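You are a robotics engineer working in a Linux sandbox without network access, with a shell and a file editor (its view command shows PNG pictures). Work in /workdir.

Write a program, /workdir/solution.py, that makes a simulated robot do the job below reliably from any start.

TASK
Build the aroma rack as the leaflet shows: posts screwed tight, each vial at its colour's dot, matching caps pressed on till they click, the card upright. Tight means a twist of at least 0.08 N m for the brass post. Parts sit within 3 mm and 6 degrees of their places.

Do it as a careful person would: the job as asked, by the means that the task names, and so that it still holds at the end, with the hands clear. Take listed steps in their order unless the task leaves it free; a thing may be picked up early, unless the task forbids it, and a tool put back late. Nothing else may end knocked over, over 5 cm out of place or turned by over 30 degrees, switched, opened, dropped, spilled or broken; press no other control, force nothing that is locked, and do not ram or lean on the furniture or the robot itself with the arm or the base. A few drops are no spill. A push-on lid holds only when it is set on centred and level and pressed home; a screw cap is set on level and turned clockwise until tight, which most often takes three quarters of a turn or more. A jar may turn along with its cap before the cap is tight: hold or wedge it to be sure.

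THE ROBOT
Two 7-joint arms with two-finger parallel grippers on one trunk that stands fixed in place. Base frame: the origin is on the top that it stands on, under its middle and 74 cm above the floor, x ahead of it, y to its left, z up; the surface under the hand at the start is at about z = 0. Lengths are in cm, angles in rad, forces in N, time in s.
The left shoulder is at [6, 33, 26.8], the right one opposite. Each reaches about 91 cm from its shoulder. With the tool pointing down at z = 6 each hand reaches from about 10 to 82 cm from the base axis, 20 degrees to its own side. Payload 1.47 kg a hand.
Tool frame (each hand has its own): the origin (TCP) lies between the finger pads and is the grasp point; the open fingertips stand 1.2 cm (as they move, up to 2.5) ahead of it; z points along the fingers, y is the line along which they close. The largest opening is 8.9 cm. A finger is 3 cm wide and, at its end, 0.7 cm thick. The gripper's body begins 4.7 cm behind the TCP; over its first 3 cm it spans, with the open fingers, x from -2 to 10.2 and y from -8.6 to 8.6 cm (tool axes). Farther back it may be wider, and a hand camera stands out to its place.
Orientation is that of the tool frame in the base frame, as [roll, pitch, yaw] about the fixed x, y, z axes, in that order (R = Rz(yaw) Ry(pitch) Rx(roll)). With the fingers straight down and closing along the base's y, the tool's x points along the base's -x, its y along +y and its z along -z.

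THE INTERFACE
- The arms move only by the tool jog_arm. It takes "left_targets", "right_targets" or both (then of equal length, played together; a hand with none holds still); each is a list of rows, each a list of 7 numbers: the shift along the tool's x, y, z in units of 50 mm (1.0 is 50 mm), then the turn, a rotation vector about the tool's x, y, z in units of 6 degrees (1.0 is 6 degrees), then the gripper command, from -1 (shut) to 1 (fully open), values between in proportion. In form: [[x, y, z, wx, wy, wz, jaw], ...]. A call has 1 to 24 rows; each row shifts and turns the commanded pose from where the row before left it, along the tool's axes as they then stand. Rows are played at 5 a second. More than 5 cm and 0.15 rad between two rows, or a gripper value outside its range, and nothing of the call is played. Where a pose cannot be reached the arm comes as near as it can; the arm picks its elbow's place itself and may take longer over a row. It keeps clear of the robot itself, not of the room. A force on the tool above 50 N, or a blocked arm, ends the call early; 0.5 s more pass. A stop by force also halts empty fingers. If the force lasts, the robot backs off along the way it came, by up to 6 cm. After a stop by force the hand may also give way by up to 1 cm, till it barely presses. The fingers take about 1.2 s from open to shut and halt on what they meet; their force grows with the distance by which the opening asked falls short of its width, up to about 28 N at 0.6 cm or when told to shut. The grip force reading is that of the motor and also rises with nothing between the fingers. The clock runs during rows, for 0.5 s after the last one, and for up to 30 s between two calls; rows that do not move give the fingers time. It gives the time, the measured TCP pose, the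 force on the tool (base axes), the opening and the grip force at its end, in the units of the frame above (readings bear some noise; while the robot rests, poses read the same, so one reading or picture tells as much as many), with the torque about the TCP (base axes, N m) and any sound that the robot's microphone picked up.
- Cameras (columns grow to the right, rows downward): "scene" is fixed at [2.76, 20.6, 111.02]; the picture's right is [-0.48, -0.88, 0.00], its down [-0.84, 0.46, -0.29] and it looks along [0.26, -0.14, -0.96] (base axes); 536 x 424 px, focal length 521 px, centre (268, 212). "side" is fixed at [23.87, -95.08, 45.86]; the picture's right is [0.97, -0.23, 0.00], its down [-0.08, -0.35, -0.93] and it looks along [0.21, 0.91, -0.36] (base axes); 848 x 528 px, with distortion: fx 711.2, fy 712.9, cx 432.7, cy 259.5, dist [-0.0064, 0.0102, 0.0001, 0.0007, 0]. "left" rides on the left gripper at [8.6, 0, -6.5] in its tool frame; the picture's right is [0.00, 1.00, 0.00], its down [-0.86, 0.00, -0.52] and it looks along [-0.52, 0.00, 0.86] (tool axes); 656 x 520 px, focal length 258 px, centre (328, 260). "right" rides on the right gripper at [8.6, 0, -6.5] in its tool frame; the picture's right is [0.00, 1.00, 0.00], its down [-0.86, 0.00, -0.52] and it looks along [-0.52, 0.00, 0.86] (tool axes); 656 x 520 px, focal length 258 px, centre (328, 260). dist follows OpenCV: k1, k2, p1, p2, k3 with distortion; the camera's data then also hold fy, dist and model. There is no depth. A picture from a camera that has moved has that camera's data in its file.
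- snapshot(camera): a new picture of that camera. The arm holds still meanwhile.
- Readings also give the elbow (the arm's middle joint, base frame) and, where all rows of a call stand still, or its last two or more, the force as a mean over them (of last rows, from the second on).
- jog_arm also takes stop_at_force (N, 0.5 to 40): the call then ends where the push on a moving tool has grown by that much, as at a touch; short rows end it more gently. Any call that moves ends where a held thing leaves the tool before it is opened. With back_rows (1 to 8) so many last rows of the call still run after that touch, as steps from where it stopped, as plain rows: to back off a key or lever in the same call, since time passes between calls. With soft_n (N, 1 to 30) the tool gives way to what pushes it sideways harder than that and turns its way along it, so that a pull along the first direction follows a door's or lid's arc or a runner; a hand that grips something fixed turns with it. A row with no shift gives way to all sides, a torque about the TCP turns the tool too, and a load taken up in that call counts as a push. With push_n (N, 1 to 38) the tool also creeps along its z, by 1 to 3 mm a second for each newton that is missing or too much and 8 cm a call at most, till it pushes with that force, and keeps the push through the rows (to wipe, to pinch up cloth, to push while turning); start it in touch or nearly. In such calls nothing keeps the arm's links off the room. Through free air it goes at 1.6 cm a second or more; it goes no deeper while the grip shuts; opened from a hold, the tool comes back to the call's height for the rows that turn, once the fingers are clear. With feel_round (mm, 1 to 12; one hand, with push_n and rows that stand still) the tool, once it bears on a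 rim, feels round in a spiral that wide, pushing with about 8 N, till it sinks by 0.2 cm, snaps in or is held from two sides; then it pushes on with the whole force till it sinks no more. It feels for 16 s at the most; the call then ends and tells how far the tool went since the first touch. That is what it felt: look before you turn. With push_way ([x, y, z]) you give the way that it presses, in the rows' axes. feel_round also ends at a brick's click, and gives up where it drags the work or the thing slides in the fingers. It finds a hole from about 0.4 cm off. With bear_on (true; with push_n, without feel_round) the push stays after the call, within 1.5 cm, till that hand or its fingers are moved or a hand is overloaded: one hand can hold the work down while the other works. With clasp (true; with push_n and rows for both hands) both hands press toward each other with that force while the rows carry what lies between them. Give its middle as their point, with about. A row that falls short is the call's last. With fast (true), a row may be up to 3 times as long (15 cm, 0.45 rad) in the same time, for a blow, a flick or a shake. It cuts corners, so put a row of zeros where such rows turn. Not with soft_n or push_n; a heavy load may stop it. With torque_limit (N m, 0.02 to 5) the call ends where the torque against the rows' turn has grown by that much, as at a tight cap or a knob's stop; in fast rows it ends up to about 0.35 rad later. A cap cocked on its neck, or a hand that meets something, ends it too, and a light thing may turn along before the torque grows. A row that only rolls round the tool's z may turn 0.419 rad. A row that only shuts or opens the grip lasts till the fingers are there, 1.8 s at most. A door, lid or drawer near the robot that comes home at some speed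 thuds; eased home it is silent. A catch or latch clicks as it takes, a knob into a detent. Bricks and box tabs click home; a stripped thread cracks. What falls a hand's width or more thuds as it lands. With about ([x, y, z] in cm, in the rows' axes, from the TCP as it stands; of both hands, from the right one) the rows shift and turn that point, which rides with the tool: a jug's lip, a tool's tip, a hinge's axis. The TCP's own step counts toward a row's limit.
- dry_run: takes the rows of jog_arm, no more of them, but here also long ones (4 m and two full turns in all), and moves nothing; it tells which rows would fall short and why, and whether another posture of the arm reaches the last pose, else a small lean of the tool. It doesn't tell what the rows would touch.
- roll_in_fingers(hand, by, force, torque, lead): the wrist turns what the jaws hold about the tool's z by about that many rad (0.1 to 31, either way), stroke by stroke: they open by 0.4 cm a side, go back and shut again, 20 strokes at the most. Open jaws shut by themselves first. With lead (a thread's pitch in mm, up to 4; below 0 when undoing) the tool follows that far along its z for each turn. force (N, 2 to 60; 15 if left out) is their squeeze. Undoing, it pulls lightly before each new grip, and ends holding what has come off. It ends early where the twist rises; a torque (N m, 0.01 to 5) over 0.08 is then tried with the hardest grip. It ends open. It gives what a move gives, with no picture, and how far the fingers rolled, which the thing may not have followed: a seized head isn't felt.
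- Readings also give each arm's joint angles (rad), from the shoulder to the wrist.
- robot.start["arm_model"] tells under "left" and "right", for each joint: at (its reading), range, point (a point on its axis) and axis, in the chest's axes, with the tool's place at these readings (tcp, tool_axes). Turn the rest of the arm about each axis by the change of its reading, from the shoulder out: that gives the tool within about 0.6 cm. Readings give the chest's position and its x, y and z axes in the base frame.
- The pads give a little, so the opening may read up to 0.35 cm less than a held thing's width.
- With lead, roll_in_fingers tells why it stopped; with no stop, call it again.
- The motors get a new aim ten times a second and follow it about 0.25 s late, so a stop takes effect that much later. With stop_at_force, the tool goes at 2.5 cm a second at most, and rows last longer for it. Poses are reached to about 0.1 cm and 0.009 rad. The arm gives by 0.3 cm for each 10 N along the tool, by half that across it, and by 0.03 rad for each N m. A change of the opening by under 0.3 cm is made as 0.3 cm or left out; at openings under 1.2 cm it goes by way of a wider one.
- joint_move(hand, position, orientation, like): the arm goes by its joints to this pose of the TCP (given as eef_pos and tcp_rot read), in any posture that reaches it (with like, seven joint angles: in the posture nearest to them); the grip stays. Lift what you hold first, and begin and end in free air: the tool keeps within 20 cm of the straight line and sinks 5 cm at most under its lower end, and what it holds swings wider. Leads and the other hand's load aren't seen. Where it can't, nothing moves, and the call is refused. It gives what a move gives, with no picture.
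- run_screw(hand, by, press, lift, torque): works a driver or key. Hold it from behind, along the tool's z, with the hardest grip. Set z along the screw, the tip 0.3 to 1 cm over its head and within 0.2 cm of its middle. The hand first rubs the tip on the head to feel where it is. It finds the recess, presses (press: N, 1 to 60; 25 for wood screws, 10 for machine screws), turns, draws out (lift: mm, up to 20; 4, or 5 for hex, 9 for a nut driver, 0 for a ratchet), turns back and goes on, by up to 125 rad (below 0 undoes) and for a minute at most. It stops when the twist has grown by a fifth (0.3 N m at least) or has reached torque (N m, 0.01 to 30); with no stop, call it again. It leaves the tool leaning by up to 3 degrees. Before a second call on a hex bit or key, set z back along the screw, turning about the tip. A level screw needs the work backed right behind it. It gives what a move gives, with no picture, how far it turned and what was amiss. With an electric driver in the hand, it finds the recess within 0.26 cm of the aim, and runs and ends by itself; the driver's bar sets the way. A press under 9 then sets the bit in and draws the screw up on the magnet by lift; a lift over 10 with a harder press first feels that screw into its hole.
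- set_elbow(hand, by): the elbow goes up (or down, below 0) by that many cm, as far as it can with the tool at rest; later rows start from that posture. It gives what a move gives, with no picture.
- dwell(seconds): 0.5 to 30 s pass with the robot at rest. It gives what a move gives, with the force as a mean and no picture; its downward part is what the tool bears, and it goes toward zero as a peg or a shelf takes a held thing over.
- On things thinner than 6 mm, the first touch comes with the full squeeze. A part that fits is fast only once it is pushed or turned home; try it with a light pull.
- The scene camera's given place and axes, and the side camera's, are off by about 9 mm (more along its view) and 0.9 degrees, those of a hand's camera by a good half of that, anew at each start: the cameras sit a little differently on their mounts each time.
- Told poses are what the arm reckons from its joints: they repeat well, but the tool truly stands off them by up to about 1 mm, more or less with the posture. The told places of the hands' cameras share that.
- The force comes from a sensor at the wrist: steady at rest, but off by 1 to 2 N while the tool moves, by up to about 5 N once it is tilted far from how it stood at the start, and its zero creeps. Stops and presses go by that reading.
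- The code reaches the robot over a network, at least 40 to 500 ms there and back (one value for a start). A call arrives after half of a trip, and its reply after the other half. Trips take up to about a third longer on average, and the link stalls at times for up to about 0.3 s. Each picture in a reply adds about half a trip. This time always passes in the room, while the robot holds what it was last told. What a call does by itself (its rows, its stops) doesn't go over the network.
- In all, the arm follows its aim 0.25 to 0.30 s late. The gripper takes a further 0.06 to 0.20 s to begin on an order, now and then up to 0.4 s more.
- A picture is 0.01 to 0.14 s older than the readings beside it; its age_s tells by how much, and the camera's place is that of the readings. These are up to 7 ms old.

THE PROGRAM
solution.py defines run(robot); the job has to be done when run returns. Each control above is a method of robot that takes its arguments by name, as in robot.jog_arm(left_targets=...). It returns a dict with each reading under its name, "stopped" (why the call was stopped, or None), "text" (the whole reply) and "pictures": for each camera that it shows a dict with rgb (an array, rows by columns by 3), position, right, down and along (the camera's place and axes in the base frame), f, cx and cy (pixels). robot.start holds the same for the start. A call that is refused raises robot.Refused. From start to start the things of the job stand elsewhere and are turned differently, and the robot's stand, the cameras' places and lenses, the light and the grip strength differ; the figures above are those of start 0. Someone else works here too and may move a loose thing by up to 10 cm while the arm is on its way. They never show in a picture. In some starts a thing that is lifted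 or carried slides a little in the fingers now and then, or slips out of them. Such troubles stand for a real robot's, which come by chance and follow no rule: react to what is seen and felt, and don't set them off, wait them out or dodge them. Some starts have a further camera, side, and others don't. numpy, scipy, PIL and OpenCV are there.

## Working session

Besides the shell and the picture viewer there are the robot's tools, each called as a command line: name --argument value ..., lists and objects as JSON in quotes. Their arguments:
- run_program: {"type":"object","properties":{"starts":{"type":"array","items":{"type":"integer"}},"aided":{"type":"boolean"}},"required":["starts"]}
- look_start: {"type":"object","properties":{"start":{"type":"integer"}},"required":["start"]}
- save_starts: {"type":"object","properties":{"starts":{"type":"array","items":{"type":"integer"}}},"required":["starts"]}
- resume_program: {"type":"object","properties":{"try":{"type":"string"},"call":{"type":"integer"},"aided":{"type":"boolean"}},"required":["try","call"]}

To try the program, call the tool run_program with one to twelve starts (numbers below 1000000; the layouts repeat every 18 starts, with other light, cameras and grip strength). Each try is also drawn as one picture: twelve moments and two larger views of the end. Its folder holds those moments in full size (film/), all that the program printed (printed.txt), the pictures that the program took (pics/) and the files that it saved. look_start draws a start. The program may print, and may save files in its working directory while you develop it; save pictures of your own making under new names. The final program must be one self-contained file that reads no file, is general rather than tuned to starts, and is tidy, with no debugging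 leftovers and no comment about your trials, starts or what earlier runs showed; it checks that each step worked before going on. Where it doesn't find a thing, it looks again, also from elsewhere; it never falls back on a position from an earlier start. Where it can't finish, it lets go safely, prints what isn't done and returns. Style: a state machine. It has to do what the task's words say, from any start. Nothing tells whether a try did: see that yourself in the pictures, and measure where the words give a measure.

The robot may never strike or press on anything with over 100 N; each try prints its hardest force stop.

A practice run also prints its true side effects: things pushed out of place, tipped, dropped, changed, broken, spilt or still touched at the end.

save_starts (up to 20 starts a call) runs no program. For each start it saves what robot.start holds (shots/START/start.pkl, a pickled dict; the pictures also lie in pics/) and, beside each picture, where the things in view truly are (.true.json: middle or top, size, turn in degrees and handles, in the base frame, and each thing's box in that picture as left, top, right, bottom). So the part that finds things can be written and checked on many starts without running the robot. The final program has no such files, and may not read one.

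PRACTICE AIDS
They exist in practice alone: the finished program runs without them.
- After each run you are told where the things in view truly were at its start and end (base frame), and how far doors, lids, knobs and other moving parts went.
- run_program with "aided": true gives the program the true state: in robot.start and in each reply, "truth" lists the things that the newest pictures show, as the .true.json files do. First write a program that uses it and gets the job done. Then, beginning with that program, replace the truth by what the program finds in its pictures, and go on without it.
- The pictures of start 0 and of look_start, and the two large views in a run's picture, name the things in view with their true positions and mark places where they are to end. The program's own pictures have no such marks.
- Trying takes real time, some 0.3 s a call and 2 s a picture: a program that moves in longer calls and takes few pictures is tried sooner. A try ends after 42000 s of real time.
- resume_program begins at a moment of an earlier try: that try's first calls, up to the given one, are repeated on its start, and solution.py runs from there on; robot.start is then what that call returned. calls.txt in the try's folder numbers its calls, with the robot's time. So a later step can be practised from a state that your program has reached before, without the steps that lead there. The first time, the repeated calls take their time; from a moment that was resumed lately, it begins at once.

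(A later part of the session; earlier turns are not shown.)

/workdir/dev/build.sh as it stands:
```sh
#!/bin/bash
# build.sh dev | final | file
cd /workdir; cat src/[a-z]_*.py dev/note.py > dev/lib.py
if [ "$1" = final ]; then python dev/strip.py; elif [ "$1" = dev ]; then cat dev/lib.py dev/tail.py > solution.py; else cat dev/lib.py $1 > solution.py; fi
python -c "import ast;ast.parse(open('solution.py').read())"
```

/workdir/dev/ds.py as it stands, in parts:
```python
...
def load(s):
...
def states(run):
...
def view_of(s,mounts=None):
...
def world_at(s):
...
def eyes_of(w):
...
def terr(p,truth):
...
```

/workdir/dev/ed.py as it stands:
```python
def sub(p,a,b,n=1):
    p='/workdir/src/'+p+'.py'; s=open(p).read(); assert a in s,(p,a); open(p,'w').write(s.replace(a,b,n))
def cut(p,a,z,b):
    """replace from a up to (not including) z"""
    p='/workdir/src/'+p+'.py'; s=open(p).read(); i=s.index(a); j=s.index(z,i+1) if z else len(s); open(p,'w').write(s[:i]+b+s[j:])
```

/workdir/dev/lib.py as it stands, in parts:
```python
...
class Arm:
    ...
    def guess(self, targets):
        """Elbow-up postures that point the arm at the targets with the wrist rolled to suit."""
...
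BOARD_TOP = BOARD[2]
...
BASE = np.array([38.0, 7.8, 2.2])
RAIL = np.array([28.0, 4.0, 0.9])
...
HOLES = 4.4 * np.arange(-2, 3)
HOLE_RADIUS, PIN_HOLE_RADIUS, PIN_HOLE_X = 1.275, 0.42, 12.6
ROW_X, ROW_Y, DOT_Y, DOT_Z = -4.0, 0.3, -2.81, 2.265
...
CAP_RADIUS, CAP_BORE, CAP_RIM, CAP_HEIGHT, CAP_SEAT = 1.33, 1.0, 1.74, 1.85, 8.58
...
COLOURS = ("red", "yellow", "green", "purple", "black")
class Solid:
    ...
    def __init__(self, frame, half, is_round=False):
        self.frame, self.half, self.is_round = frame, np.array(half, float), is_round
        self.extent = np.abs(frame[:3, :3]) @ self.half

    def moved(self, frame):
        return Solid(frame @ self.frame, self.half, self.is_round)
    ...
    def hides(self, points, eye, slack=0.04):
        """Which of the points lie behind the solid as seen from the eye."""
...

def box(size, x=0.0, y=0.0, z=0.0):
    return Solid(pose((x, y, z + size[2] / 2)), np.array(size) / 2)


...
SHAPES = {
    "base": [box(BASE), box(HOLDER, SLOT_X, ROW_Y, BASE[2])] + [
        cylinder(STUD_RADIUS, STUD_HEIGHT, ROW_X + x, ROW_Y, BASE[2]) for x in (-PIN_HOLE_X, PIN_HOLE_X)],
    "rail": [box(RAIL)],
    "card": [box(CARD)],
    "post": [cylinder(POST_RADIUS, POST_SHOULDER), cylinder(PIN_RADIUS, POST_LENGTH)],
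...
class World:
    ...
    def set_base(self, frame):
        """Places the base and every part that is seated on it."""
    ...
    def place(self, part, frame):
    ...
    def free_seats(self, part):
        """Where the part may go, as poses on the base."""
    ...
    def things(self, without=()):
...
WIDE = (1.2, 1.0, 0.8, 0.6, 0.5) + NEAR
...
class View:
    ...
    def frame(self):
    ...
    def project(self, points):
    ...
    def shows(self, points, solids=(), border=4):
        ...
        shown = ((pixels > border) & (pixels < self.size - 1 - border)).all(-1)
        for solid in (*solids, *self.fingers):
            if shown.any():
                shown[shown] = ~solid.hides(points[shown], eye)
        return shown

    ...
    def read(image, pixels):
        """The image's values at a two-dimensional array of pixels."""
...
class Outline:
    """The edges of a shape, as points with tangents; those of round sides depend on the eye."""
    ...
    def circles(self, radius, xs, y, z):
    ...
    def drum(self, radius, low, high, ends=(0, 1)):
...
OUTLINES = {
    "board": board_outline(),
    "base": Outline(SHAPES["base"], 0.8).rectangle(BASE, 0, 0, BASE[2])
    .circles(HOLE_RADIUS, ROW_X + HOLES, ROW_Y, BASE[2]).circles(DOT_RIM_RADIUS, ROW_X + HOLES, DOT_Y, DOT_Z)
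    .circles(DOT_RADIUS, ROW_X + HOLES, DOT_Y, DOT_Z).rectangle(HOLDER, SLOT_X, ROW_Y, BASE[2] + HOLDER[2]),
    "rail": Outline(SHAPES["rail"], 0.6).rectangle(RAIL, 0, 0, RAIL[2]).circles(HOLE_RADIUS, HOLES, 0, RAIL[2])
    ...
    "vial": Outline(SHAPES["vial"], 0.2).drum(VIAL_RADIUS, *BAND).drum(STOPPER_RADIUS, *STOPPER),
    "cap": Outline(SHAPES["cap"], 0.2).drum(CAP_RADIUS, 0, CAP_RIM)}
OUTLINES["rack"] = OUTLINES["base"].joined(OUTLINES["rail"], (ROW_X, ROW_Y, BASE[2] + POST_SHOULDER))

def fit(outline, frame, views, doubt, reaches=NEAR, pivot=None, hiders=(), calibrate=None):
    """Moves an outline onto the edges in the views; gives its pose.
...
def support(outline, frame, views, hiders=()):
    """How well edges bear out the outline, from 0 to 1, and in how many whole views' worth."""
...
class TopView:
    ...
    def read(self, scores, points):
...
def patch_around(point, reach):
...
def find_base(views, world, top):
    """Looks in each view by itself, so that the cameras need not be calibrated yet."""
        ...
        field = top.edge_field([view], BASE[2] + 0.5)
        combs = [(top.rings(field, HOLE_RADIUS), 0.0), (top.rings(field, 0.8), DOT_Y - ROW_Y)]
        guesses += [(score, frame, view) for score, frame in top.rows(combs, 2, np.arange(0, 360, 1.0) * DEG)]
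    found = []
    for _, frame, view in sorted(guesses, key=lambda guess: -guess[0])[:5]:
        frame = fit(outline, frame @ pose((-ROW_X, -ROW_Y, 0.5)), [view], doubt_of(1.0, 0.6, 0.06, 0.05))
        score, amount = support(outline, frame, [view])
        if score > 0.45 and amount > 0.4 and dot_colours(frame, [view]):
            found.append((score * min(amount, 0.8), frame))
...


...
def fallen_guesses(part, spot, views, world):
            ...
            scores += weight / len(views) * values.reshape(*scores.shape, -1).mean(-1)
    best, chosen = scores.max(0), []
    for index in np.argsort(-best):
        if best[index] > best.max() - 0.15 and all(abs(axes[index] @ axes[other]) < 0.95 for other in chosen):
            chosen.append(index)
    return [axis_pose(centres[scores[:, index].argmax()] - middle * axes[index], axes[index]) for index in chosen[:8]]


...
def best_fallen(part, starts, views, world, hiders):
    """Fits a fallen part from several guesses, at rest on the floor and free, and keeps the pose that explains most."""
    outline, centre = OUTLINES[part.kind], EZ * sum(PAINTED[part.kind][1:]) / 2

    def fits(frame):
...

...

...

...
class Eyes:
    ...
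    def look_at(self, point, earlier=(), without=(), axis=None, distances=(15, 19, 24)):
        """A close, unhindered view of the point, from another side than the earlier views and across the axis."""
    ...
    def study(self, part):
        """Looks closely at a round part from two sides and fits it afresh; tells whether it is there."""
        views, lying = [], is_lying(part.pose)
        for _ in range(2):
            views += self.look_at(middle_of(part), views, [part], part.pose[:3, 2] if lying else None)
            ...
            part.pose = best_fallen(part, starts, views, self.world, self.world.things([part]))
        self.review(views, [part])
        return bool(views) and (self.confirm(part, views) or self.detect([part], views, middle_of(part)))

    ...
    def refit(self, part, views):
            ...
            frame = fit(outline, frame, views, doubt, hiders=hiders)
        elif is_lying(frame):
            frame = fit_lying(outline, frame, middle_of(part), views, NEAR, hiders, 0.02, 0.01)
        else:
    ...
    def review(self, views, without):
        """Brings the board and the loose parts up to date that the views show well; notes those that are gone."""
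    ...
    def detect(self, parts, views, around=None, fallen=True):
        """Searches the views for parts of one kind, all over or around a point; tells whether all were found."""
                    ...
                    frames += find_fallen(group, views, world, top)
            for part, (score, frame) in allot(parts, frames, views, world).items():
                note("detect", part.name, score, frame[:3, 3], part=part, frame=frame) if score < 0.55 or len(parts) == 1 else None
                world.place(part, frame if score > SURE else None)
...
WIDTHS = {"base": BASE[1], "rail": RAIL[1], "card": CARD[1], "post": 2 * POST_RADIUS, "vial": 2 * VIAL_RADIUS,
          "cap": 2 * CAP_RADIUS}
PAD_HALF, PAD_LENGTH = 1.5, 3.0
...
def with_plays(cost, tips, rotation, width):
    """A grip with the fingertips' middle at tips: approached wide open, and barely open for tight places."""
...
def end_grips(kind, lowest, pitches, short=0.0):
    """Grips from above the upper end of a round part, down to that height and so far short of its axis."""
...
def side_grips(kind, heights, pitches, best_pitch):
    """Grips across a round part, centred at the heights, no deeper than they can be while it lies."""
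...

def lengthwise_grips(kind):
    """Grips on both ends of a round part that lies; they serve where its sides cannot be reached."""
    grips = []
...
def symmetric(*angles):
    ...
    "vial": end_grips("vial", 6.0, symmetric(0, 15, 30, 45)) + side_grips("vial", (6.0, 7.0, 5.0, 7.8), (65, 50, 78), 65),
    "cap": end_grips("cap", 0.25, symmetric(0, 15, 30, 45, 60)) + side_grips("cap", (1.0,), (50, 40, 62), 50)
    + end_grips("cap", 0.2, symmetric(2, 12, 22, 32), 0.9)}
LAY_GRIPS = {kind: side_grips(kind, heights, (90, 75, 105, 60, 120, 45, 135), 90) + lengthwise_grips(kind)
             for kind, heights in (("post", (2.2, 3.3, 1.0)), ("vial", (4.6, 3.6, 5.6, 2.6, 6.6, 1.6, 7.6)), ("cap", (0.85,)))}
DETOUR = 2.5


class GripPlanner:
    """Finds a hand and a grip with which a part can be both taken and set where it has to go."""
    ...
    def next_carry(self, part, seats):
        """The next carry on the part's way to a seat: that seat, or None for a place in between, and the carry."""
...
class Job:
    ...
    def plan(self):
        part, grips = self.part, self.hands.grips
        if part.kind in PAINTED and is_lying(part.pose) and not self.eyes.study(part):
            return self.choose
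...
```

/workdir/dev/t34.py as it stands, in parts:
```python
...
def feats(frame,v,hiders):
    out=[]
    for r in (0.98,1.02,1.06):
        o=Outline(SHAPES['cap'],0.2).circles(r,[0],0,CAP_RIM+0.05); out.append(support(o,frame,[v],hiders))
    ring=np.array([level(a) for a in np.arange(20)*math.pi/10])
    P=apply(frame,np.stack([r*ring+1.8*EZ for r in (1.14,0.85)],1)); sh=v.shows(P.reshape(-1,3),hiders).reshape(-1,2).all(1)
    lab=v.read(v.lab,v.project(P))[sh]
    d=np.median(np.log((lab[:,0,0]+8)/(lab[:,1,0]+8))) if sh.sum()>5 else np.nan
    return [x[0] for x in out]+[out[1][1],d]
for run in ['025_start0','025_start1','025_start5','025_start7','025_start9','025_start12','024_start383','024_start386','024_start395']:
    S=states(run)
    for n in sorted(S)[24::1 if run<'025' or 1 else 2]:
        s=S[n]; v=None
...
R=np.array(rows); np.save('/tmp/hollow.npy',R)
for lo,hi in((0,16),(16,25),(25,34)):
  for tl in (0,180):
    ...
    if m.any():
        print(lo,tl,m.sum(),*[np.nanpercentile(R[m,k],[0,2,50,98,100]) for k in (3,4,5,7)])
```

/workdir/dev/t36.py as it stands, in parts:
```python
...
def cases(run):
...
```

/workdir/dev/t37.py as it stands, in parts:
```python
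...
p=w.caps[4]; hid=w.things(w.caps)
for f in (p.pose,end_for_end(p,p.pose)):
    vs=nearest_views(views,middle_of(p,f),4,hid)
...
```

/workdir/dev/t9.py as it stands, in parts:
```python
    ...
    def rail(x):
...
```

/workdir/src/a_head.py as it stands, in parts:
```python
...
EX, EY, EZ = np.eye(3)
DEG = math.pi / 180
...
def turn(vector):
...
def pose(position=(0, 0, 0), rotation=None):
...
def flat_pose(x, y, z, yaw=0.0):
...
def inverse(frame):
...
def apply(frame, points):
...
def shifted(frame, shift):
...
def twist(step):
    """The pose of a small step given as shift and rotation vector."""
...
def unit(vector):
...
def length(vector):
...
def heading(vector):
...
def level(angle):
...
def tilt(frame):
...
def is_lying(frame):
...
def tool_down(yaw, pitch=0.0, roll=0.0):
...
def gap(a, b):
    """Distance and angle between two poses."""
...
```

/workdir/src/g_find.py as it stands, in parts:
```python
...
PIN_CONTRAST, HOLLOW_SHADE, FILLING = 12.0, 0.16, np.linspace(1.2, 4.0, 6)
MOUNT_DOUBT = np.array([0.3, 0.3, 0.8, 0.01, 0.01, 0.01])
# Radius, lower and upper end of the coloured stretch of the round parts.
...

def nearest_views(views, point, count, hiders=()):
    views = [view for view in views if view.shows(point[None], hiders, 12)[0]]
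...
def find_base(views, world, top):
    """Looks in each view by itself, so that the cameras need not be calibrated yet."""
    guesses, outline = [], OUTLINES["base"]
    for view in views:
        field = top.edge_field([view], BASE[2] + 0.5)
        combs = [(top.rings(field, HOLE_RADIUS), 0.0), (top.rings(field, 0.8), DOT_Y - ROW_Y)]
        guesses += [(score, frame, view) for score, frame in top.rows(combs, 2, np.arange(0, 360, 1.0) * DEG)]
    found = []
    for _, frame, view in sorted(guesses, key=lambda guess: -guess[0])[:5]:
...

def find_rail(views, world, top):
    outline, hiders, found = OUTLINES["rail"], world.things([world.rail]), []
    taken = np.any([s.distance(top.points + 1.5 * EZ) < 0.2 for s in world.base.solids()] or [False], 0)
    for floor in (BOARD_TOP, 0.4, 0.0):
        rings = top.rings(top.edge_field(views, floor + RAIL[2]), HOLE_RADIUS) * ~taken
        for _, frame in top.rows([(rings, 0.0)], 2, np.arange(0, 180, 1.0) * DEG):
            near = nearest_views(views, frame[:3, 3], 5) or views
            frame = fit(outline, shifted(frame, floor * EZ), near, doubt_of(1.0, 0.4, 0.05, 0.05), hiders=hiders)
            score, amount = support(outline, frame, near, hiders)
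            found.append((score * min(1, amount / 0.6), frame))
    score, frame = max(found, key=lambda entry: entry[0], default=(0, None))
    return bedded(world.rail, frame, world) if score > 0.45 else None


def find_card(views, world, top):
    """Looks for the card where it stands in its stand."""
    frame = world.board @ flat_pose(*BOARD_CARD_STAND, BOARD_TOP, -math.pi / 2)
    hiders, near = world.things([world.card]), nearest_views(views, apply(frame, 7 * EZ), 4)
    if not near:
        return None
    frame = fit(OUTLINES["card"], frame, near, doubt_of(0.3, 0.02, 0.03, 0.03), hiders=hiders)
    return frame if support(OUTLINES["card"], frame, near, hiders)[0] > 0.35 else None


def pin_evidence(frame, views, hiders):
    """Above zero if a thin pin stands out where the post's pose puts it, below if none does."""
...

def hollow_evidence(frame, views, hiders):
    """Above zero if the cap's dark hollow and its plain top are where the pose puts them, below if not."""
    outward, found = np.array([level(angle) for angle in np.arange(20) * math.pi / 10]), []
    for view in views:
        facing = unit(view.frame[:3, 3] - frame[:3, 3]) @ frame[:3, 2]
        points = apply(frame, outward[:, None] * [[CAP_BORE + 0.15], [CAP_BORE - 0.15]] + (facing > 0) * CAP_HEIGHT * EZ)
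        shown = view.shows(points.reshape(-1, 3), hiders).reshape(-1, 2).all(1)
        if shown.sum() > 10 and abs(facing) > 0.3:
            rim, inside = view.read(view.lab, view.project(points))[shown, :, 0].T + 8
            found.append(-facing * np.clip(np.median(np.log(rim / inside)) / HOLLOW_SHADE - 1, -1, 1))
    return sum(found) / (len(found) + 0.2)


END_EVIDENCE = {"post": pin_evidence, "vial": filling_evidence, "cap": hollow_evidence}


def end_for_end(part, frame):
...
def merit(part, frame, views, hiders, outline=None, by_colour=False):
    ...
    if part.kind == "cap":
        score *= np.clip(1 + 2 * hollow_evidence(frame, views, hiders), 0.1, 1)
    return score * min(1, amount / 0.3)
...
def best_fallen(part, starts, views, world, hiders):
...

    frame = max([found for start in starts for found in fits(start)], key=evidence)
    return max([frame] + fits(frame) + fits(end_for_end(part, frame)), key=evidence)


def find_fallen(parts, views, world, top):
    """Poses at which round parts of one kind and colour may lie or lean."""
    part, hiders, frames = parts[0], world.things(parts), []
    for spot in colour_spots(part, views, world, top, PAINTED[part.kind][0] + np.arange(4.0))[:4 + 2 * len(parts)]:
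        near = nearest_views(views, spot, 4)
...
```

```bash
cd /workdir/dev; python - <<'E'
from ed import *
sub('c_world','''        self.extent = np.abs(frame[:3, :3]) @ self.half
''','''        self.extent = np.abs(frame[:3, :3]) @ self.half
        self.ball = (*frame[:3, 3], length(self.half))
''')
sub('c_world','''def box(size,''','''def near_sight(solids, points, eye):
    """Those of the solids that come near enough to the lines from the points to the eye to hide any."""
    balls, middle = np.array([solid.ball for solid in solids]), points.mean(0)
    offsets, way = balls[:, :3] - middle, eye - middle
    offsets -= np.outer(np.clip(offsets @ way / (way @ way), 0, 1), way)
    spread = np.linalg.norm(points - middle, axis=1).max()
    return itertools.compress(solids, np.linalg.norm(offsets, axis=1) < balls[:, 3] + spread)


def box(size,''')
sub('f_see','''        for solid in (*solids, *self.fingers):
            if shown.any():
                shown[shown] = ~solid.hides(points[shown], eye)
''','''        for solid in near_sight((*solids, *self.fingers), points[shown], eye) if shown.any() else ():
            shown[shown] = ~solid.hides(points[shown], eye)
''')
E
./build.sh dev; sed -i 's/print(f\[:3,2\].*/print(f[:3,2],[(float(round(hollow_evidence(f,[v],hid),2)),round(length(v.frame[:3,3]-f[:3,3])),v.hand) for v in vs]); ims+=[draw(v,[(OUTLINES["cap"],f)],8,(middle_of(p,f),300)) for v in vs]/; s/^for f in (p.pose/ims=[]\nfor f in (p.pose/' t37.py; echo "cv2.imwrite('/workdir/v/a.png',np.hstack(ims[:4]))" >> t37.py; python t37.py | cut -c1-150 | tail -22 | grep -v '^$' | head -30
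```

```text
   ncalls  tottime  percall  cumtime  percall filename:lineno(function)
        5    0.001    0.000   24.969    4.994 /workdir/dev/lib.py:1574(detect)
      264    2.503    0.009   13.917    0.053 /workdir/dev/lib.py:1047(lay)
        3    0.002    0.001   13.162    4.387 /workdir/dev/lib.py:1310(find_standing)
       13    0.012    0.001   11.075    0.852 /workdir/dev/lib.py:1288(colour_spots)
       16    0.032    0.002   10.484    0.655 /workdir/dev/lib.py:1102(colour_map)
   340459    6.817    0.000    6.817    0.000 {method 'reduce' of 'numpy.ufunc' objects}
        6    0.193    0.032    5.889    0.981 /workdir/dev/lib.py:1055(edge_field)
        1    0.000    0.000    4.544    4.544 /workdir/dev/lib.py:1388(find_fallen)
    37866    2.494    0.000    4.428    0.000 /workdir/dev/lib.py:857(project)
        6    0.002    0.000    3.659    0.610 /workdir/dev/lib.py:1398(allot)
        1    0.021    0.021    3.555    3.555 /workdir/dev/lib.py:1208(find_rail)
    20698    0.400    0.000    3.545    0.000 /workdir/dev/lib.py:861(shows)
    11300    0.689    0.000    3.400    0.000 /workdir/dev/lib.py:64(unit)
      112    0.143    0.001    3.175    0.028 /workdir/dev/lib.py:976(fit)
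     6390    0.189    0.000    2.902    0.000 /workdir/dev/lib.py:940(seen)
[-0.01  0.   -1.  ] [(-0.45, 30, 'right'), (-0.07, 34, 'right'), (0.39, 35, 'right'), (0.61, 36, 'right')]
[ 0.01 -0.    1.  ] [(0.45, 31, 'right'), (0.07, 35, 'right'), (-0.4, 37, 'right'), (-0.63, 37, 'right')]
```

View /workdir/v/a.png

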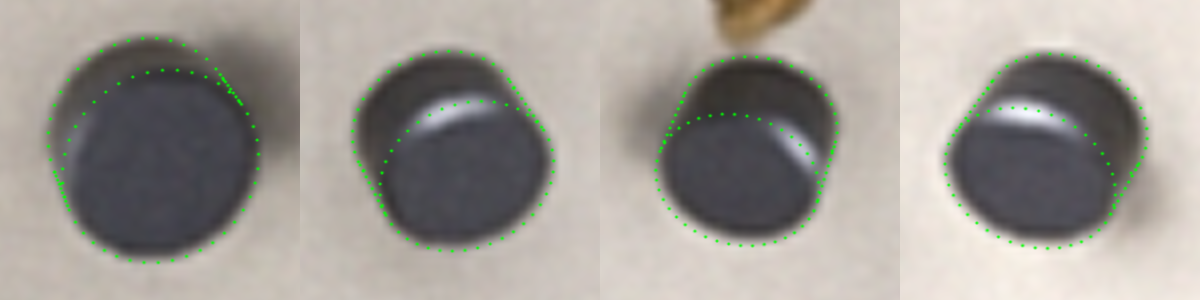

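```bash
cd /workdir/dev; python - <<'E'
s=open('t34.py').read()
s=s.replace("d=np.median(np.log((lab[:,0,0]+8)/(lab[:,1,0]+8))) if sh.sum()>5 else np.nan\n    return [x[0] for x in out]+[out[1][1],d]","d=np.percentile(np.log((lab[:,0,0]+8)/(lab[:,1,0]+8)),[20,35,50]) if sh.sum()>10 else [np.nan]*3\n    return [*d,out[0][1]]")
s=s.replace("r*ring+1.8*EZ for r in (1.14,0.85)","r*ring+1.78*EZ for r in (1.12,0.8)").replace("d>34","d>44").replace("(25,34))","(25,32),(32,44))").replace("for k in (3,4,5,7)","for k in (3,4,5)").replace("(0.98,1.02,1.06)","(1.0,)").replace("[24::1 if run<'025' or 1 else 2]","")
open('t34.py','w').write(s)
E
python t34.py; tail -7 /tmp/o1
```

```text
0 0 112 [-0.22 -0.19 -0.02  0.    0.01] [-0.17 -0.12 -0.01  0.01  0.02] [-0.12 -0.08 -0.    0.03  0.04]
0 180 8 [0.3  0.3  0.38 0.88 0.94] [0.32 0.32 0.46 1.09 1.16] [0.38 0.38 0.58 1.23 1.32]
16 0 343 [-0.24 -0.13 -0.03  0.    0.04] [-0.23 -0.07 -0.01  0.01  0.06] [-0.09 -0.04 -0.01  0.02  0.09]
16 180 70 [-0.01  0.06  0.35  0.71  0.91] [0.12 0.18 0.43 0.97 1.11] [0.21 0.34 0.59 1.12 1.23]
25 0 312 [-0.25 -0.12 -0.04 -0.    0.03] [-0.11 -0.08 -0.02  0.02  0.06] [-0.06 -0.05 -0.01  0.04  0.08]
25 180 48 [0.09 0.11 0.31 0.61 0.82] [0.17 0.17 0.39 0.92 0.96] [0.23 0.24 0.48 0.96 1.05]
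32 0 211 [-0.14 -0.11 -0.04  0.04  0.07] [-0.09 -0.08 -0.03  0.1   0.14] [-0.07 -0.06 -0.01  0.15  0.25]
32 180 8 [0.1  0.11 0.32 0.72 0.75] [0.12 0.14 0.39 0.82 0.86] [0.2  0.21 0.45 0.93 0.97]
9 38s posts 11s []
10 39s posts 12s []
11 41s posts 15s []
12 40s posts 14s ['post 1 [-0.03  0.27  0.31] -2']
13 39s posts 11s []
14 40s posts 12s []
15 40s posts 12s []
```

```bash
cd /workdir/dev; pkill -f t35.py; python - <<'E'
from ed import *
cut('g_find','def hollow_evidence(','END_EVIDENCE =','''def hollow_evidence(frame, views, hiders):
    """Above zero if the cap's dark hollow and its plain top are where the pose puts them, below if not."""
    outward, found = np.array([level(angle) for angle in np.arange(20) * math.pi / 10]), []
    for view in views:
        sight = view.frame[:3, 3] - apply(frame, EZ * CAP_HEIGHT / 2)
        facing = unit(sight) @ frame[:3, 2]
        end = EZ * (CAP_HEIGHT - 0.07 if facing > 0 else 0.07)
        points = apply(frame, outward[:, None] * [[CAP_BORE + 0.12], [CAP_BORE - 0.2]] + end)
        shown = view.shows(points.reshape(-1, 3), hiders).reshape(-1, 2).all(1)
        if shown.sum() > 10 and abs(facing) > 0.3 and length(sight) < 32:
            rim, inside = view.read(view.lab, view.project(points))[shown, :, 0].T + 8
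            found.append(-facing * np.clip(np.median(np.log(rim / inside)) / HOLLOW_SHADE - 1, -0.6, 1.5))
    return sum(found) / (len(found) + 0.2)


''')
sub('g_find','np.clip(1 + 2 * hollow_evidence(frame, views, hiders), 0.1, 1)','np.clip(0.9 + 0.1 * frame[2, 2] + 2 * hollow_evidence(frame, views, hiders), 0.1, 1)')
sub('g_find','''    frame = max([found for start in starts for found in fits(start)], key=evidence)
    return max([frame] + fits(frame) + fits(end_for_end(part, frame)), key=evidence)
''','''    frame = max([found for start in starts for found in fits(start)], key=evidence)
    if support(outline, frame, views, hiders)[0] > 0.3:
        pivot = flat_pose(*apply(frame, centre), heading(frame[:3, 2]))
        starts = [pivot @ twist(step) @ inverse(pivot) @ frame for step in RESTARTS]
        frame = max([frame] + [found for start in starts for found in fits(start)], key=evidence)
    other = max(fits(end_for_end(part, frame)), key=evidence)
    return other if evidence(other) > evidence(frame) + 0.02 else frame
''')
sub('g_find','''MOUNT_DOUBT =''','''# Steps along, up and about a fallen part from which it is fitted again.
RESTARTS = np.array([(x, 0, z, 0, lean, 0) for x, z, lean in (
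    (0, 0, 0), (0.6, 0, 0), (-0.6, 0, 0), (0, 0.6, 0), (0, -0.6, 0), (0, 0, 0.25), (0, 0, -0.25))], float)
MOUNT_DOUBT =''')
cut('g_find','def find_rail(','def find_card(','''def find_rail(views, world, top):
    """Looks in all views together, then in each by itself, which also finds a rail that leans on something."""
    outline, hiders, found = OUTLINES["rail"], world.things([world.rail]), []
    pockets = apply(world.base.pose, [(ROW_X + x, ROW_Y, 0) for x in HOLES])
    free = np.all([np.linalg.norm((top.points - pocket)[..., :2], axis=-1) > 1.5 for pocket in pockets], 0)
    starts = [(world.base.pose @ world.free_seats(world.rail)[0], views)]
    for group in [views] + [[view] for view in nearest_views(views, top.points.mean((0, 1)), 4)]:
        for floor in (BOARD_TOP, 0.4, 0.0, 2.0, BOARD_TOP + BASE[2]):
            rings = top.rings(top.edge_field(group, floor + RAIL[2]), HOLE_RADIUS) * free
            starts += [(shifted(frame, floor * EZ), group) for _, frame in top.rows([(rings, 0.0)], 2, np.arange(180) * DEG)]
        while starts:
            frame, seen_in = starts.pop()
            near = nearest_views(views, frame[:3, 3], 5) or views
            if seen_in is not views:
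                frame = fit(outline, frame, seen_in, doubt_of(1.0, 1.0, 0.1, 0.05), WIDE[2:], hiders=hiders)
            frame = fit(outline, frame, near, doubt_of(1.0, 0.4, 0.05, 0.05), hiders=hiders)
            score, amount = support(outline, frame, near, hiders)
            found.append((score * min(1, amount / 0.6), frame))
        score, frame = max(found, key=lambda entry: entry[0])
        if score > 0.55:
            break
    return bedded(world.rail, frame, world) if score > 0.45 else None


''')
sub('g_find','''    guesses, outline = [], OUTLINES["base"]
''','''    guesses, outline = [], OUTLINES["base" if world.rail.seat is None else "rack"]
''')
sub('g_find','''        guesses += [(score, frame, view) for score, frame in top.rows(combs, 2, np.arange(0, 360, 1.0) * DEG)]
''','''        if world.rail.seat is not None:
            combs = combs[1:]
        for score, frame in top.rows(combs, 2, np.arange(360) * DEG):
            frames = [frame] if len(combs) > 1 else [frame @ flat_pose(0, 0, 0, yaw) @ pose(EY * (ROW_Y - DOT_Y)) for yaw in (0, math.pi)]
            guesses += [(score, frame, view) for frame in frames]
''')
sub('h_eyes','''            for part, (score, frame) in allot(parts, frames, views, world).items():
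''','''            for part, (score, frame) in (allot(parts, frames, views, world) if fallen else found).items():
''')
cut('h_eyes','''        views, lying = [], is_lying(part.pose)
''','''        self.review(views, [part])
        return bool''','''        views, fallen, axis = [], is_fallen(part), part.pose[:3, 2]
        if part.kind == "cap":
            axis = unit(np.cross(EZ, axis))
        for _ in range(2):
            views += self.look_at(middle_of(part), views, [part], axis if fallen else None)
        if fallen and views:
            part.pose = best_fallen(part, [part.pose], views, self.world, self.world.things([part]))
''')
sub('h_eyes','''"""Looks closely at a round part from two sides and fits it afresh; tells whether it is there."""''','''"""Looks closely at a part from two sides and fits it afresh; tells whether it is there."""''')
sub('h_eyes','        elif is_lying(frame):\n','        elif is_fallen(part):\n')
sub('z_job','if part.kind in PAINTED and is_lying(part.pose) and not','if is_fallen(part) and not')
sub('g_find','''def nearest_views(''','''def is_fallen(part):
    return part.kind in PAINTED and abs(part.pose[2, 2]) < 0.97


def nearest_views(''')
E
grep -n "def rows" -A12 ../src/g_find.py | head -3; ./build.sh dev; (python t35.py 0 2 12 16 17 108 115 3 > /tmp/o1 2>&1 &) ; python t36.py vial,post,rail,black 0 1 5 7 9 12 | grep -E 'BAD|NONE|rail'; cat /tmp/o1
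```

```text
68:    def rows(self, combs, count, yaws):
69-        """Poses at which rows of five circles, given as (ring scores, sideways offset), fit best."""
70-        middles = self.peaks(combs[0][0], 60)
0 90 rail 3.4 9 ['0.92 0.07 -0', '0.56 0.09 -3'] 1s
5 102 post 2 1.7 90 ['BAD 0.45 9.26 35 e0.0', 'NONE'] 3s
9 30 black cap 2.4 134 ['BAD 0.44 0.31 -43 e0.2', 'BAD 0.49 0.27 -102 e0.4'] 4s
0 26s posts 8s []
2 28s posts 9s ['post 1 [0.04 0.02 0.41] 0']
12 28s posts 10s ['post 1 [-0.03  0.27  0.31] -2']
```

```bash
cd /workdir/dev; python - <<'E'
from ed import *
sub('g_find','''        combs = [(top.rings(field, HOLE_RADIUS), 0.0), (top.rings(field, 0.8), DOT_Y - ROW_Y)]
        if world.rail.seat is not None:
            combs = combs[1:]
        for score, frame in top.rows(combs, 2, np.arange(360) * DEG):
            frames = [frame] if len(combs) > 1 else [frame @ flat_pose(0, 0, 0, yaw) @ pose(EY * (ROW_Y - DOT_Y)) for yaw in (0, math.pi)]
            guesses += [(score, frame, view) for frame in frames]
''','''        dots, yaws = top.rings(field, 0.8), np.arange(360) * DEG
        if world.rail.seat is None:
            rows = top.rows([(top.rings(field, HOLE_RADIUS), 0.0), (dots, DOT_Y - ROW_Y)], 2, yaws)
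        else:
            rows = [(score, frame @ flat_pose(0, 0, 0, yaw) @ pose((0, ROW_Y - DOT_Y, 0)))
                    for score, frame in top.rows([(dots, 0.0)], 1, yaws) for yaw in (0, math.pi)]
        guesses += [(score, frame, view) for score, frame in rows]
''')
sub('g_find',"key=lambda guess: -guess[0])[:5]","key=lambda guess: -guess[0])[:6]")
sub('g_find',"        if score > 0.55:\n            break","        if score > 0.7:\n            break")
sub('g_find',"""    best, chosen = scores.max(0), []
""","""    best, chosen, alike = scores.max(0), [], 0.82 if part.kind == "cap" else 0.95
""")
sub('g_find',"< 0.95 for other in chosen","< alike for other in chosen")
sub('g_find',"for index in chosen[:8]]","for index in chosen[:12]]")
sub('g_find','''    outline, centre = OUTLINES[part.kind], EZ * sum(PAINTED[part.kind][1:]) / 2
''','''    outline, centre = OUTLINES["open cap" if part.kind == "cap" else part.kind], EZ * sum(PAINTED[part.kind][1:]) / 2
''')
sub('f_see','''    "cap": Outline(SHAPES["cap"], 0.2).drum(CAP_RADIUS, 0, CAP_RIM)}
''','''    "cap": Outline(SHAPES["cap"], 0.2).drum(CAP_RADIUS, 0, CAP_RIM),
    "open cap": Outline(SHAPES["cap"], 0.2).drum(CAP_RADIUS, 0, CAP_RIM).circles(CAP_BORE, [0], 0, 0)}
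''')
E
./build.sh dev; python t36.py rail,"black cap" 0 9; cat /tmp/o1; cat > t38.py <<'E'
from ds import *
# find the base again once the rail is on; and the rail lying on the base
for run in ('024_start383','024_start386','024_start395'):
    S=states(run); N=max(S)
    for n in (N,N-12,N-40,N-62):
        w,pl=world_at(S[n]); true=w.base.pose; views=[view_of(S[k]) for k in (n-1,n)]; w.set_base(None)
        f=find_base(views,w,patch_around(true[:3,3],35)); print(run,n,w.rail.seat is not None,None if f is None else np.round(gap(f,true),2),[round(length(v.frame[:3,3]-true[:3,3])) for v in views])
S=states('024_start394'); w,pl=world_at(S[82]); views=[view_of(S[k]) for k in (81,82)]
eyes_of(w).detect([w.rail],views,np.array([30,0,0])); print(terr(w.rail,S[82]['truth']))
E
python t38.py
```

```text
0 42 black cap 4.0 0 ['0.68 0.10 1 e0.5', '0.69 0.10 1 e0.5'] 0s
0 90 rail 3.4 9 ['0.92 0.07 -0', '0.90 0.10 -0'] 2s
9 30 black cap 2.4 134 ['BAD 0.42 0.41 -58 e0.3', 'BAD 0.48 0.14 -97 e0.4'] 4s
0 26s posts 8s []
2 28s posts 9s ['post 1 [0.04 0.02 0.41] 0']
12 28s posts 10s ['post 1 [-0.03  0.27  0.31] -2']
16 28s posts 10s []
17 27s posts 9s []
024_start383 160 True [0.07 0.01] [32, 28]
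024_start383 148 True [4.41 0.01] [26, 23]
024_start383 120 True None [34, 26]
024_start383 98 True None [37, 40]
024_start386 195 True [0.08 0.01] [31, 26]
024_start386 183 True [4.31 0.02] [23, 25]
024_start386 155 True None [25, 23]
024_start386 133 True None [47, 44]
024_start395 164 True [0.09 0.02] [30, 28]
024_start395 152 True None [25, 22]
024_start395 124 True [0.1  0.02] [28, 25]
024_start395 102 True None [34, 36]
(array([-0.05,  0.03, -0.03]), 0.0)
```

```bash
cd /workdir/dev; python - <<'E'
from ed import *
sub('g_find','''            rows = [(score, frame @ flat_pose(0, 0, 0, yaw) @ pose((0, ROW_Y - DOT_Y, 0)))
                    for score, frame in top.rows([(dots, 0.0)], 1, yaws) for yaw in (0, math.pi)]
''','''            rows = [(score, frame @ flat_pose(x, 0, 0, yaw) @ pose((0, ROW_Y - DOT_Y, 0)))
                    for score, frame in top.rows([(dots, 0.0)], 1, yaws) for x in HOLES[1:4] for yaw in (0, math.pi)]
''')
sub('g_find',"key=lambda guess: -guess[0])[:6]","key=lambda guess: -guess[0])[:5 if world.rail.seat is None else 18]")
sub('i_grip','''DETOUR = 2.5
''','''LAY_GRIPS["cap"] += [grip._replace(tool=pose(CAP_HEIGHT * EZ, turn(EY * math.pi)) @ grip.tool)
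                     for grip in end_grips("cap", 0.25, symmetric(45, 52, 60))]
DETOUR = 2.5
''')
E
./build.sh dev; python t38.py | head -12 | cut -c1-60; cat > t39.py <<'E'
from ds import *
from t36 import cases
import os
def dropped():
    fn='/tmp/dropped.pkl'
    if os.path.exists(fn): return pickle.load(open(fn,'rb'))
    out=[]
    for s in (0,1,5,7,9,12):
        run=f'025_start{s}'; S=states(run); known={}
        for n,name,a,b,c,tl in cases(run):
            if 'card' in name or a<2 or (tl==0 and c[2] in (5.8,1.8,5.4,1.4)): continue
            views=[view_of(S[k]) for k in range(n-a-b+1,n+1)]
            w,pl=world_at(S[n]); w.dots=list(COLOURS)
            for q in w.parts:
                if q.name in known: q.pose=known[q.name]
            p=[q for q in w.parts if q.name==name][0]; eyes_of(w).detect([p],views,c)
            if p.pose is None or length(middle_of(p)-c)>0.5: continue
            known[name]=p.pose; st=dict(S[n],pic=None); st['poses']=dict(st['poses'],**{name:p.pose}); out.append((s,n,name,st))
    pickle.dump(out,open(fn,'wb')); return out
if __name__=='__main__':
  for s,n,name,st in dropped():
    w,pl=world_at(st); w.dots=list(COLOURS); gp=GripPlanner(pl); p=[q for q in w.parts if q.name==name][0]; steps=[]; t0=time.time(); c0=middle_of(p); tl=tilt(p.pose)/DEG
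    for k in range(4):
        seat,c=gp.next_carry(p,w.free_seats(p))
        if c is None: steps.append('NONE'); break
        steps.append(f"{'seat' if seat is not None else 'lay' if is_lying(c.place.frame) else 'stand'} {c.cost:.1f}")
        if seat is not None: break
        p.pose=c.place.frame
    print(s,n,name,c0,f'{tl:.0f}',steps,f'{time.time()-t0:.0f}s',flush=True)
E
python t39.py
```

```text
024_start383 160 True [0.07 0.01] [32, 28]
024_start383 148 True [0.03 0.01] [26, 23]
024_start383 120 True None [34, 26]
024_start383 98 True None [37, 40]
024_start386 195 True [0.08 0.01] [31, 26]
024_start386 183 True [0.09 0.02] [23, 25]
024_start386 155 True None [25, 23]
024_start386 133 True None [47, 44]
024_start395 164 True [0.09 0.02] [30, 28]
024_start395 152 True None [25, 22]
024_start395 124 True [0.1  0.02] [28, 25]
024_start395 102 True None [34, 36]
0 42 black cap [23.38 -4.    4.07] 1 ['seat 1.4'] 0s
0 60 black vial [34.81 24.28  2.22] 91 ['stand 2.9', 'seat 0.5'] 1s
0 78 green cap [ 26.72 -17.01   1.89] 180 ['NONE'] 0s
0 90 rail [31.13  7.72  3.49] 9 ['seat 0.6'] 0s
0 96 post 1 [19.14 32.59  1.71] 89 ['lay 1.6', 'stand 0.9', 'seat 0.5'] 2s
0 102 post 2 [ 18.76 -10.04   3.99] 90 ['lay 2.0', 'stand 0.8', 'seat 0.5'] 3s
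1 49 green cap [ 19.93 -11.55   4.06] 0 ['seat 1.5'] 0s
1 55 green vial [46.52  3.6   1.79] 98 ['stand 2.5', 'seat 0.5'] 2s
1 61 black cap [ 31.05 -25.48   1.89] 179 ['NONE'] 0s
1 73 yellow cap [ 25.12 -15.4    1.91] 180 ['NONE'] 0s
1 91 post 1 [ 8.52 23.79  0.75] 90 ['lay 1.5', 'stand 0.9', 'seat 0.5'] 2s
1 97 post 2 [ 11.01 -27.64   1.15] 83 ['NONE'] 1s
5 36 green vial [39.93 12.44  2.15] 90 ['stand 0.8', 'seat 0.5'] 0s
5 42 red vial [22.41  8.19  7.98] 0 ['seat 0.5'] 0s
5 54 purple vial [17.17 16.85  2.21] 90 ['lay 2.8', 'stand 0.7', 'seat 0.5'] 6s
5 60 yellow cap [ 23.93 -15.98   4.09] 1 ['seat 1.4'] 0s
5 66 red cap [ 22.83 -19.07   4.07] 1 ['stand 3.1', 'seat 0.5'] 3s
5 96 post 1 [ 32.24 -17.     1.79] 89 ['stand 0.8', 'seat 0.5'] 1s
7 27 red vial [32.89 15.82  2.1 ] 88 ['NONE'] 1s
7 33 black cap [  8.86 -42.52   0.97] 0 ['stand 2.9', 'seat 0.6'] 2s
7 39 black vial [10.36  1.92  2.86] 113 ['lay 3.7', 'stand 0.9', 'seat 0.6'] 3s
7 45 yellow cap [ 33.16 -38.75   1.91] 180 ['NONE'] 0s
7 57 red cap [ 21.02 -10.68   1.9 ] 180 ['NONE'] 0s
7 93 post 1 [26.3   8.92  1.77] 89 ['lay 2.3', 'stand 0.9', 'seat 0.6'] 2s
9 30 black cap [ 28.74 -22.71   2.17] 22 ['stand 4.3', 'seat 0.5'] 2s
9 36 green cap [ 34.09 -26.37   1.88] 179 ['NONE'] 0s
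9 60 purple cap [ 31.02 -10.86   1.91] 180 ['NONE'] 0s
9 72 green vial [31.6  21.64  2.14] 90 ['lay 0.6', 'stand 0.7', 'seat 0.5'] 1s
9 78 red vial [15.5  32.29  2.17] 89 ['stand 2.8', 'seat 0.5'] 2s
9 84 purple vial [20.71 24.43  3.74] 101 ['stand 2.0', 'seat 0.5'] 2s
9 96 post 1 [29.6  -8.31  1.71] 90 ['lay 2.3', 'stand 0.8', 'seat 0.5'] 1s
9 102 post 2 [12.95 23.47  0.89] 88 ['lay 3.6', 'stand 0.9', 'seat 0.5'] 2s
12 30 yellow cap [22.23 -9.64  4.05] 0 ['seat 1.3'] 0s
12 48 black vial [28.93  9.65  2.17] 90 ['lay 0.5', 'stand 0.9', 'seat 0.5'] 1s
12 60 yellow vial [3.69 9.07 1.15] 89 ['lay 1.4', 'stand 0.8', 'seat 0.5'] 1s
12 66 red vial [21.54  8.78  7.93] 0 ['seat 0.5'] 0s
12 78 green vial [29.17 14.72  3.57] 71 ['stand 1.0', 'seat 0.5'] 1s
12 90 post 1 [ 19.73 -36.16   1.75] 90 ['stand 2.8', 'seat 0.5'] 2s
```

```bash
cd /workdir/dev; python - <<'E'
from ed import *
sub('i_grip','''def lengthwise_grips(kind):
''','''def tipping_grips(frame):
    """Grips on a cap, upright in the frame, whose fingertips clear the ground both as it stands and as it lies."""
    grips = []
    for rank, pitch in enumerate(symmetric(60, 66, 53, 46)):
        rotation, angle = tool_down(0, pitch * DEG), abs(pitch * DEG)
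        tips = (np.sign(rotation[0, 2]) * (CAP_RADIUS - 0.22 - PAD_HALF * math.cos(angle)), 0, 0.22 + PAD_HALF * math.sin(angle))
        grips += with_plays(0.5 + 0.15 * rank, apply(frame, tips), frame[:3, :3] @ rotation, WIDTHS["cap"])
    return grips


def lengthwise_grips(kind):
''')
sub('i_grip','''symmetric(0, 15, 30, 45, 60)) + side_grips("cap", (1.0,), (50, 40, 62), 50)
    + end_grips''','''symmetric(0, 15, 30, 45, 60)) + tipping_grips(np.eye(4))
    + end_grips''')
cut('i_grip','LAY_GRIPS["cap"] +=','DETOUR =','''LAY_GRIPS["cap"] += tipping_grips(pose(CAP_HEIGHT * EZ, turn(EY * math.pi)))
''')
E
./build.sh dev; sed -i "s/  for s,n,name,st in dropped():/  for s,n,name,st in dropped():\n    if len(sys.argv)>1 and f'{s}:{n}' not in sys.argv: continue/" t39.py; python t39.py 0:78 1:61 1:73 7:45 7:57 9:36 9:60 5:66 7:33; python crops.py 1:97:"brass post":7 7:27:cherry:9 "1:61:black vial cap:7" "7:57:red vial cap:7" "0:78:green vial cap:7" "7:45:yellow vial cap:7"
```

```text
0 78 green cap [ 26.72 -17.01   1.89] 180 ['lay 2.2', 'stand 1.5', 'seat 0.5'] 1s
1 61 black cap [ 31.05 -25.48   1.89] 179 ['lay 2.6', 'stand 1.5', 'seat 0.5'] 1s
1 73 yellow cap [ 25.12 -15.4    1.91] 180 ['lay 1.5', 'stand 1.5', 'seat 0.5'] 1s
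5 66 red cap [ 22.83 -19.07   4.07] 1 ['stand 2.8', 'seat 0.5'] 4s
7 33 black cap [  8.86 -42.52   0.97] 0 ['stand 2.3', 'seat 0.6'] 2s
7 45 yellow cap [ 33.16 -38.75   1.91] 180 ['lay 1.3', 'stand 1.4', 'seat 0.6'] 1s
7 57 red cap [ 21.02 -10.68   1.9 ] 180 ['lay 1.7', 'stand 1.4', 'seat 0.6'] 1s
9 36 green cap [ 34.09 -26.37   1.88] 179 ['lay 2.2', 'stand 1.5', 'seat 0.5'] 1s
9 60 purple cap [ 31.02 -10.86   1.91] 180 ['lay 1.5', 'stand 1.5', 'seat 0.5'] 1s
```

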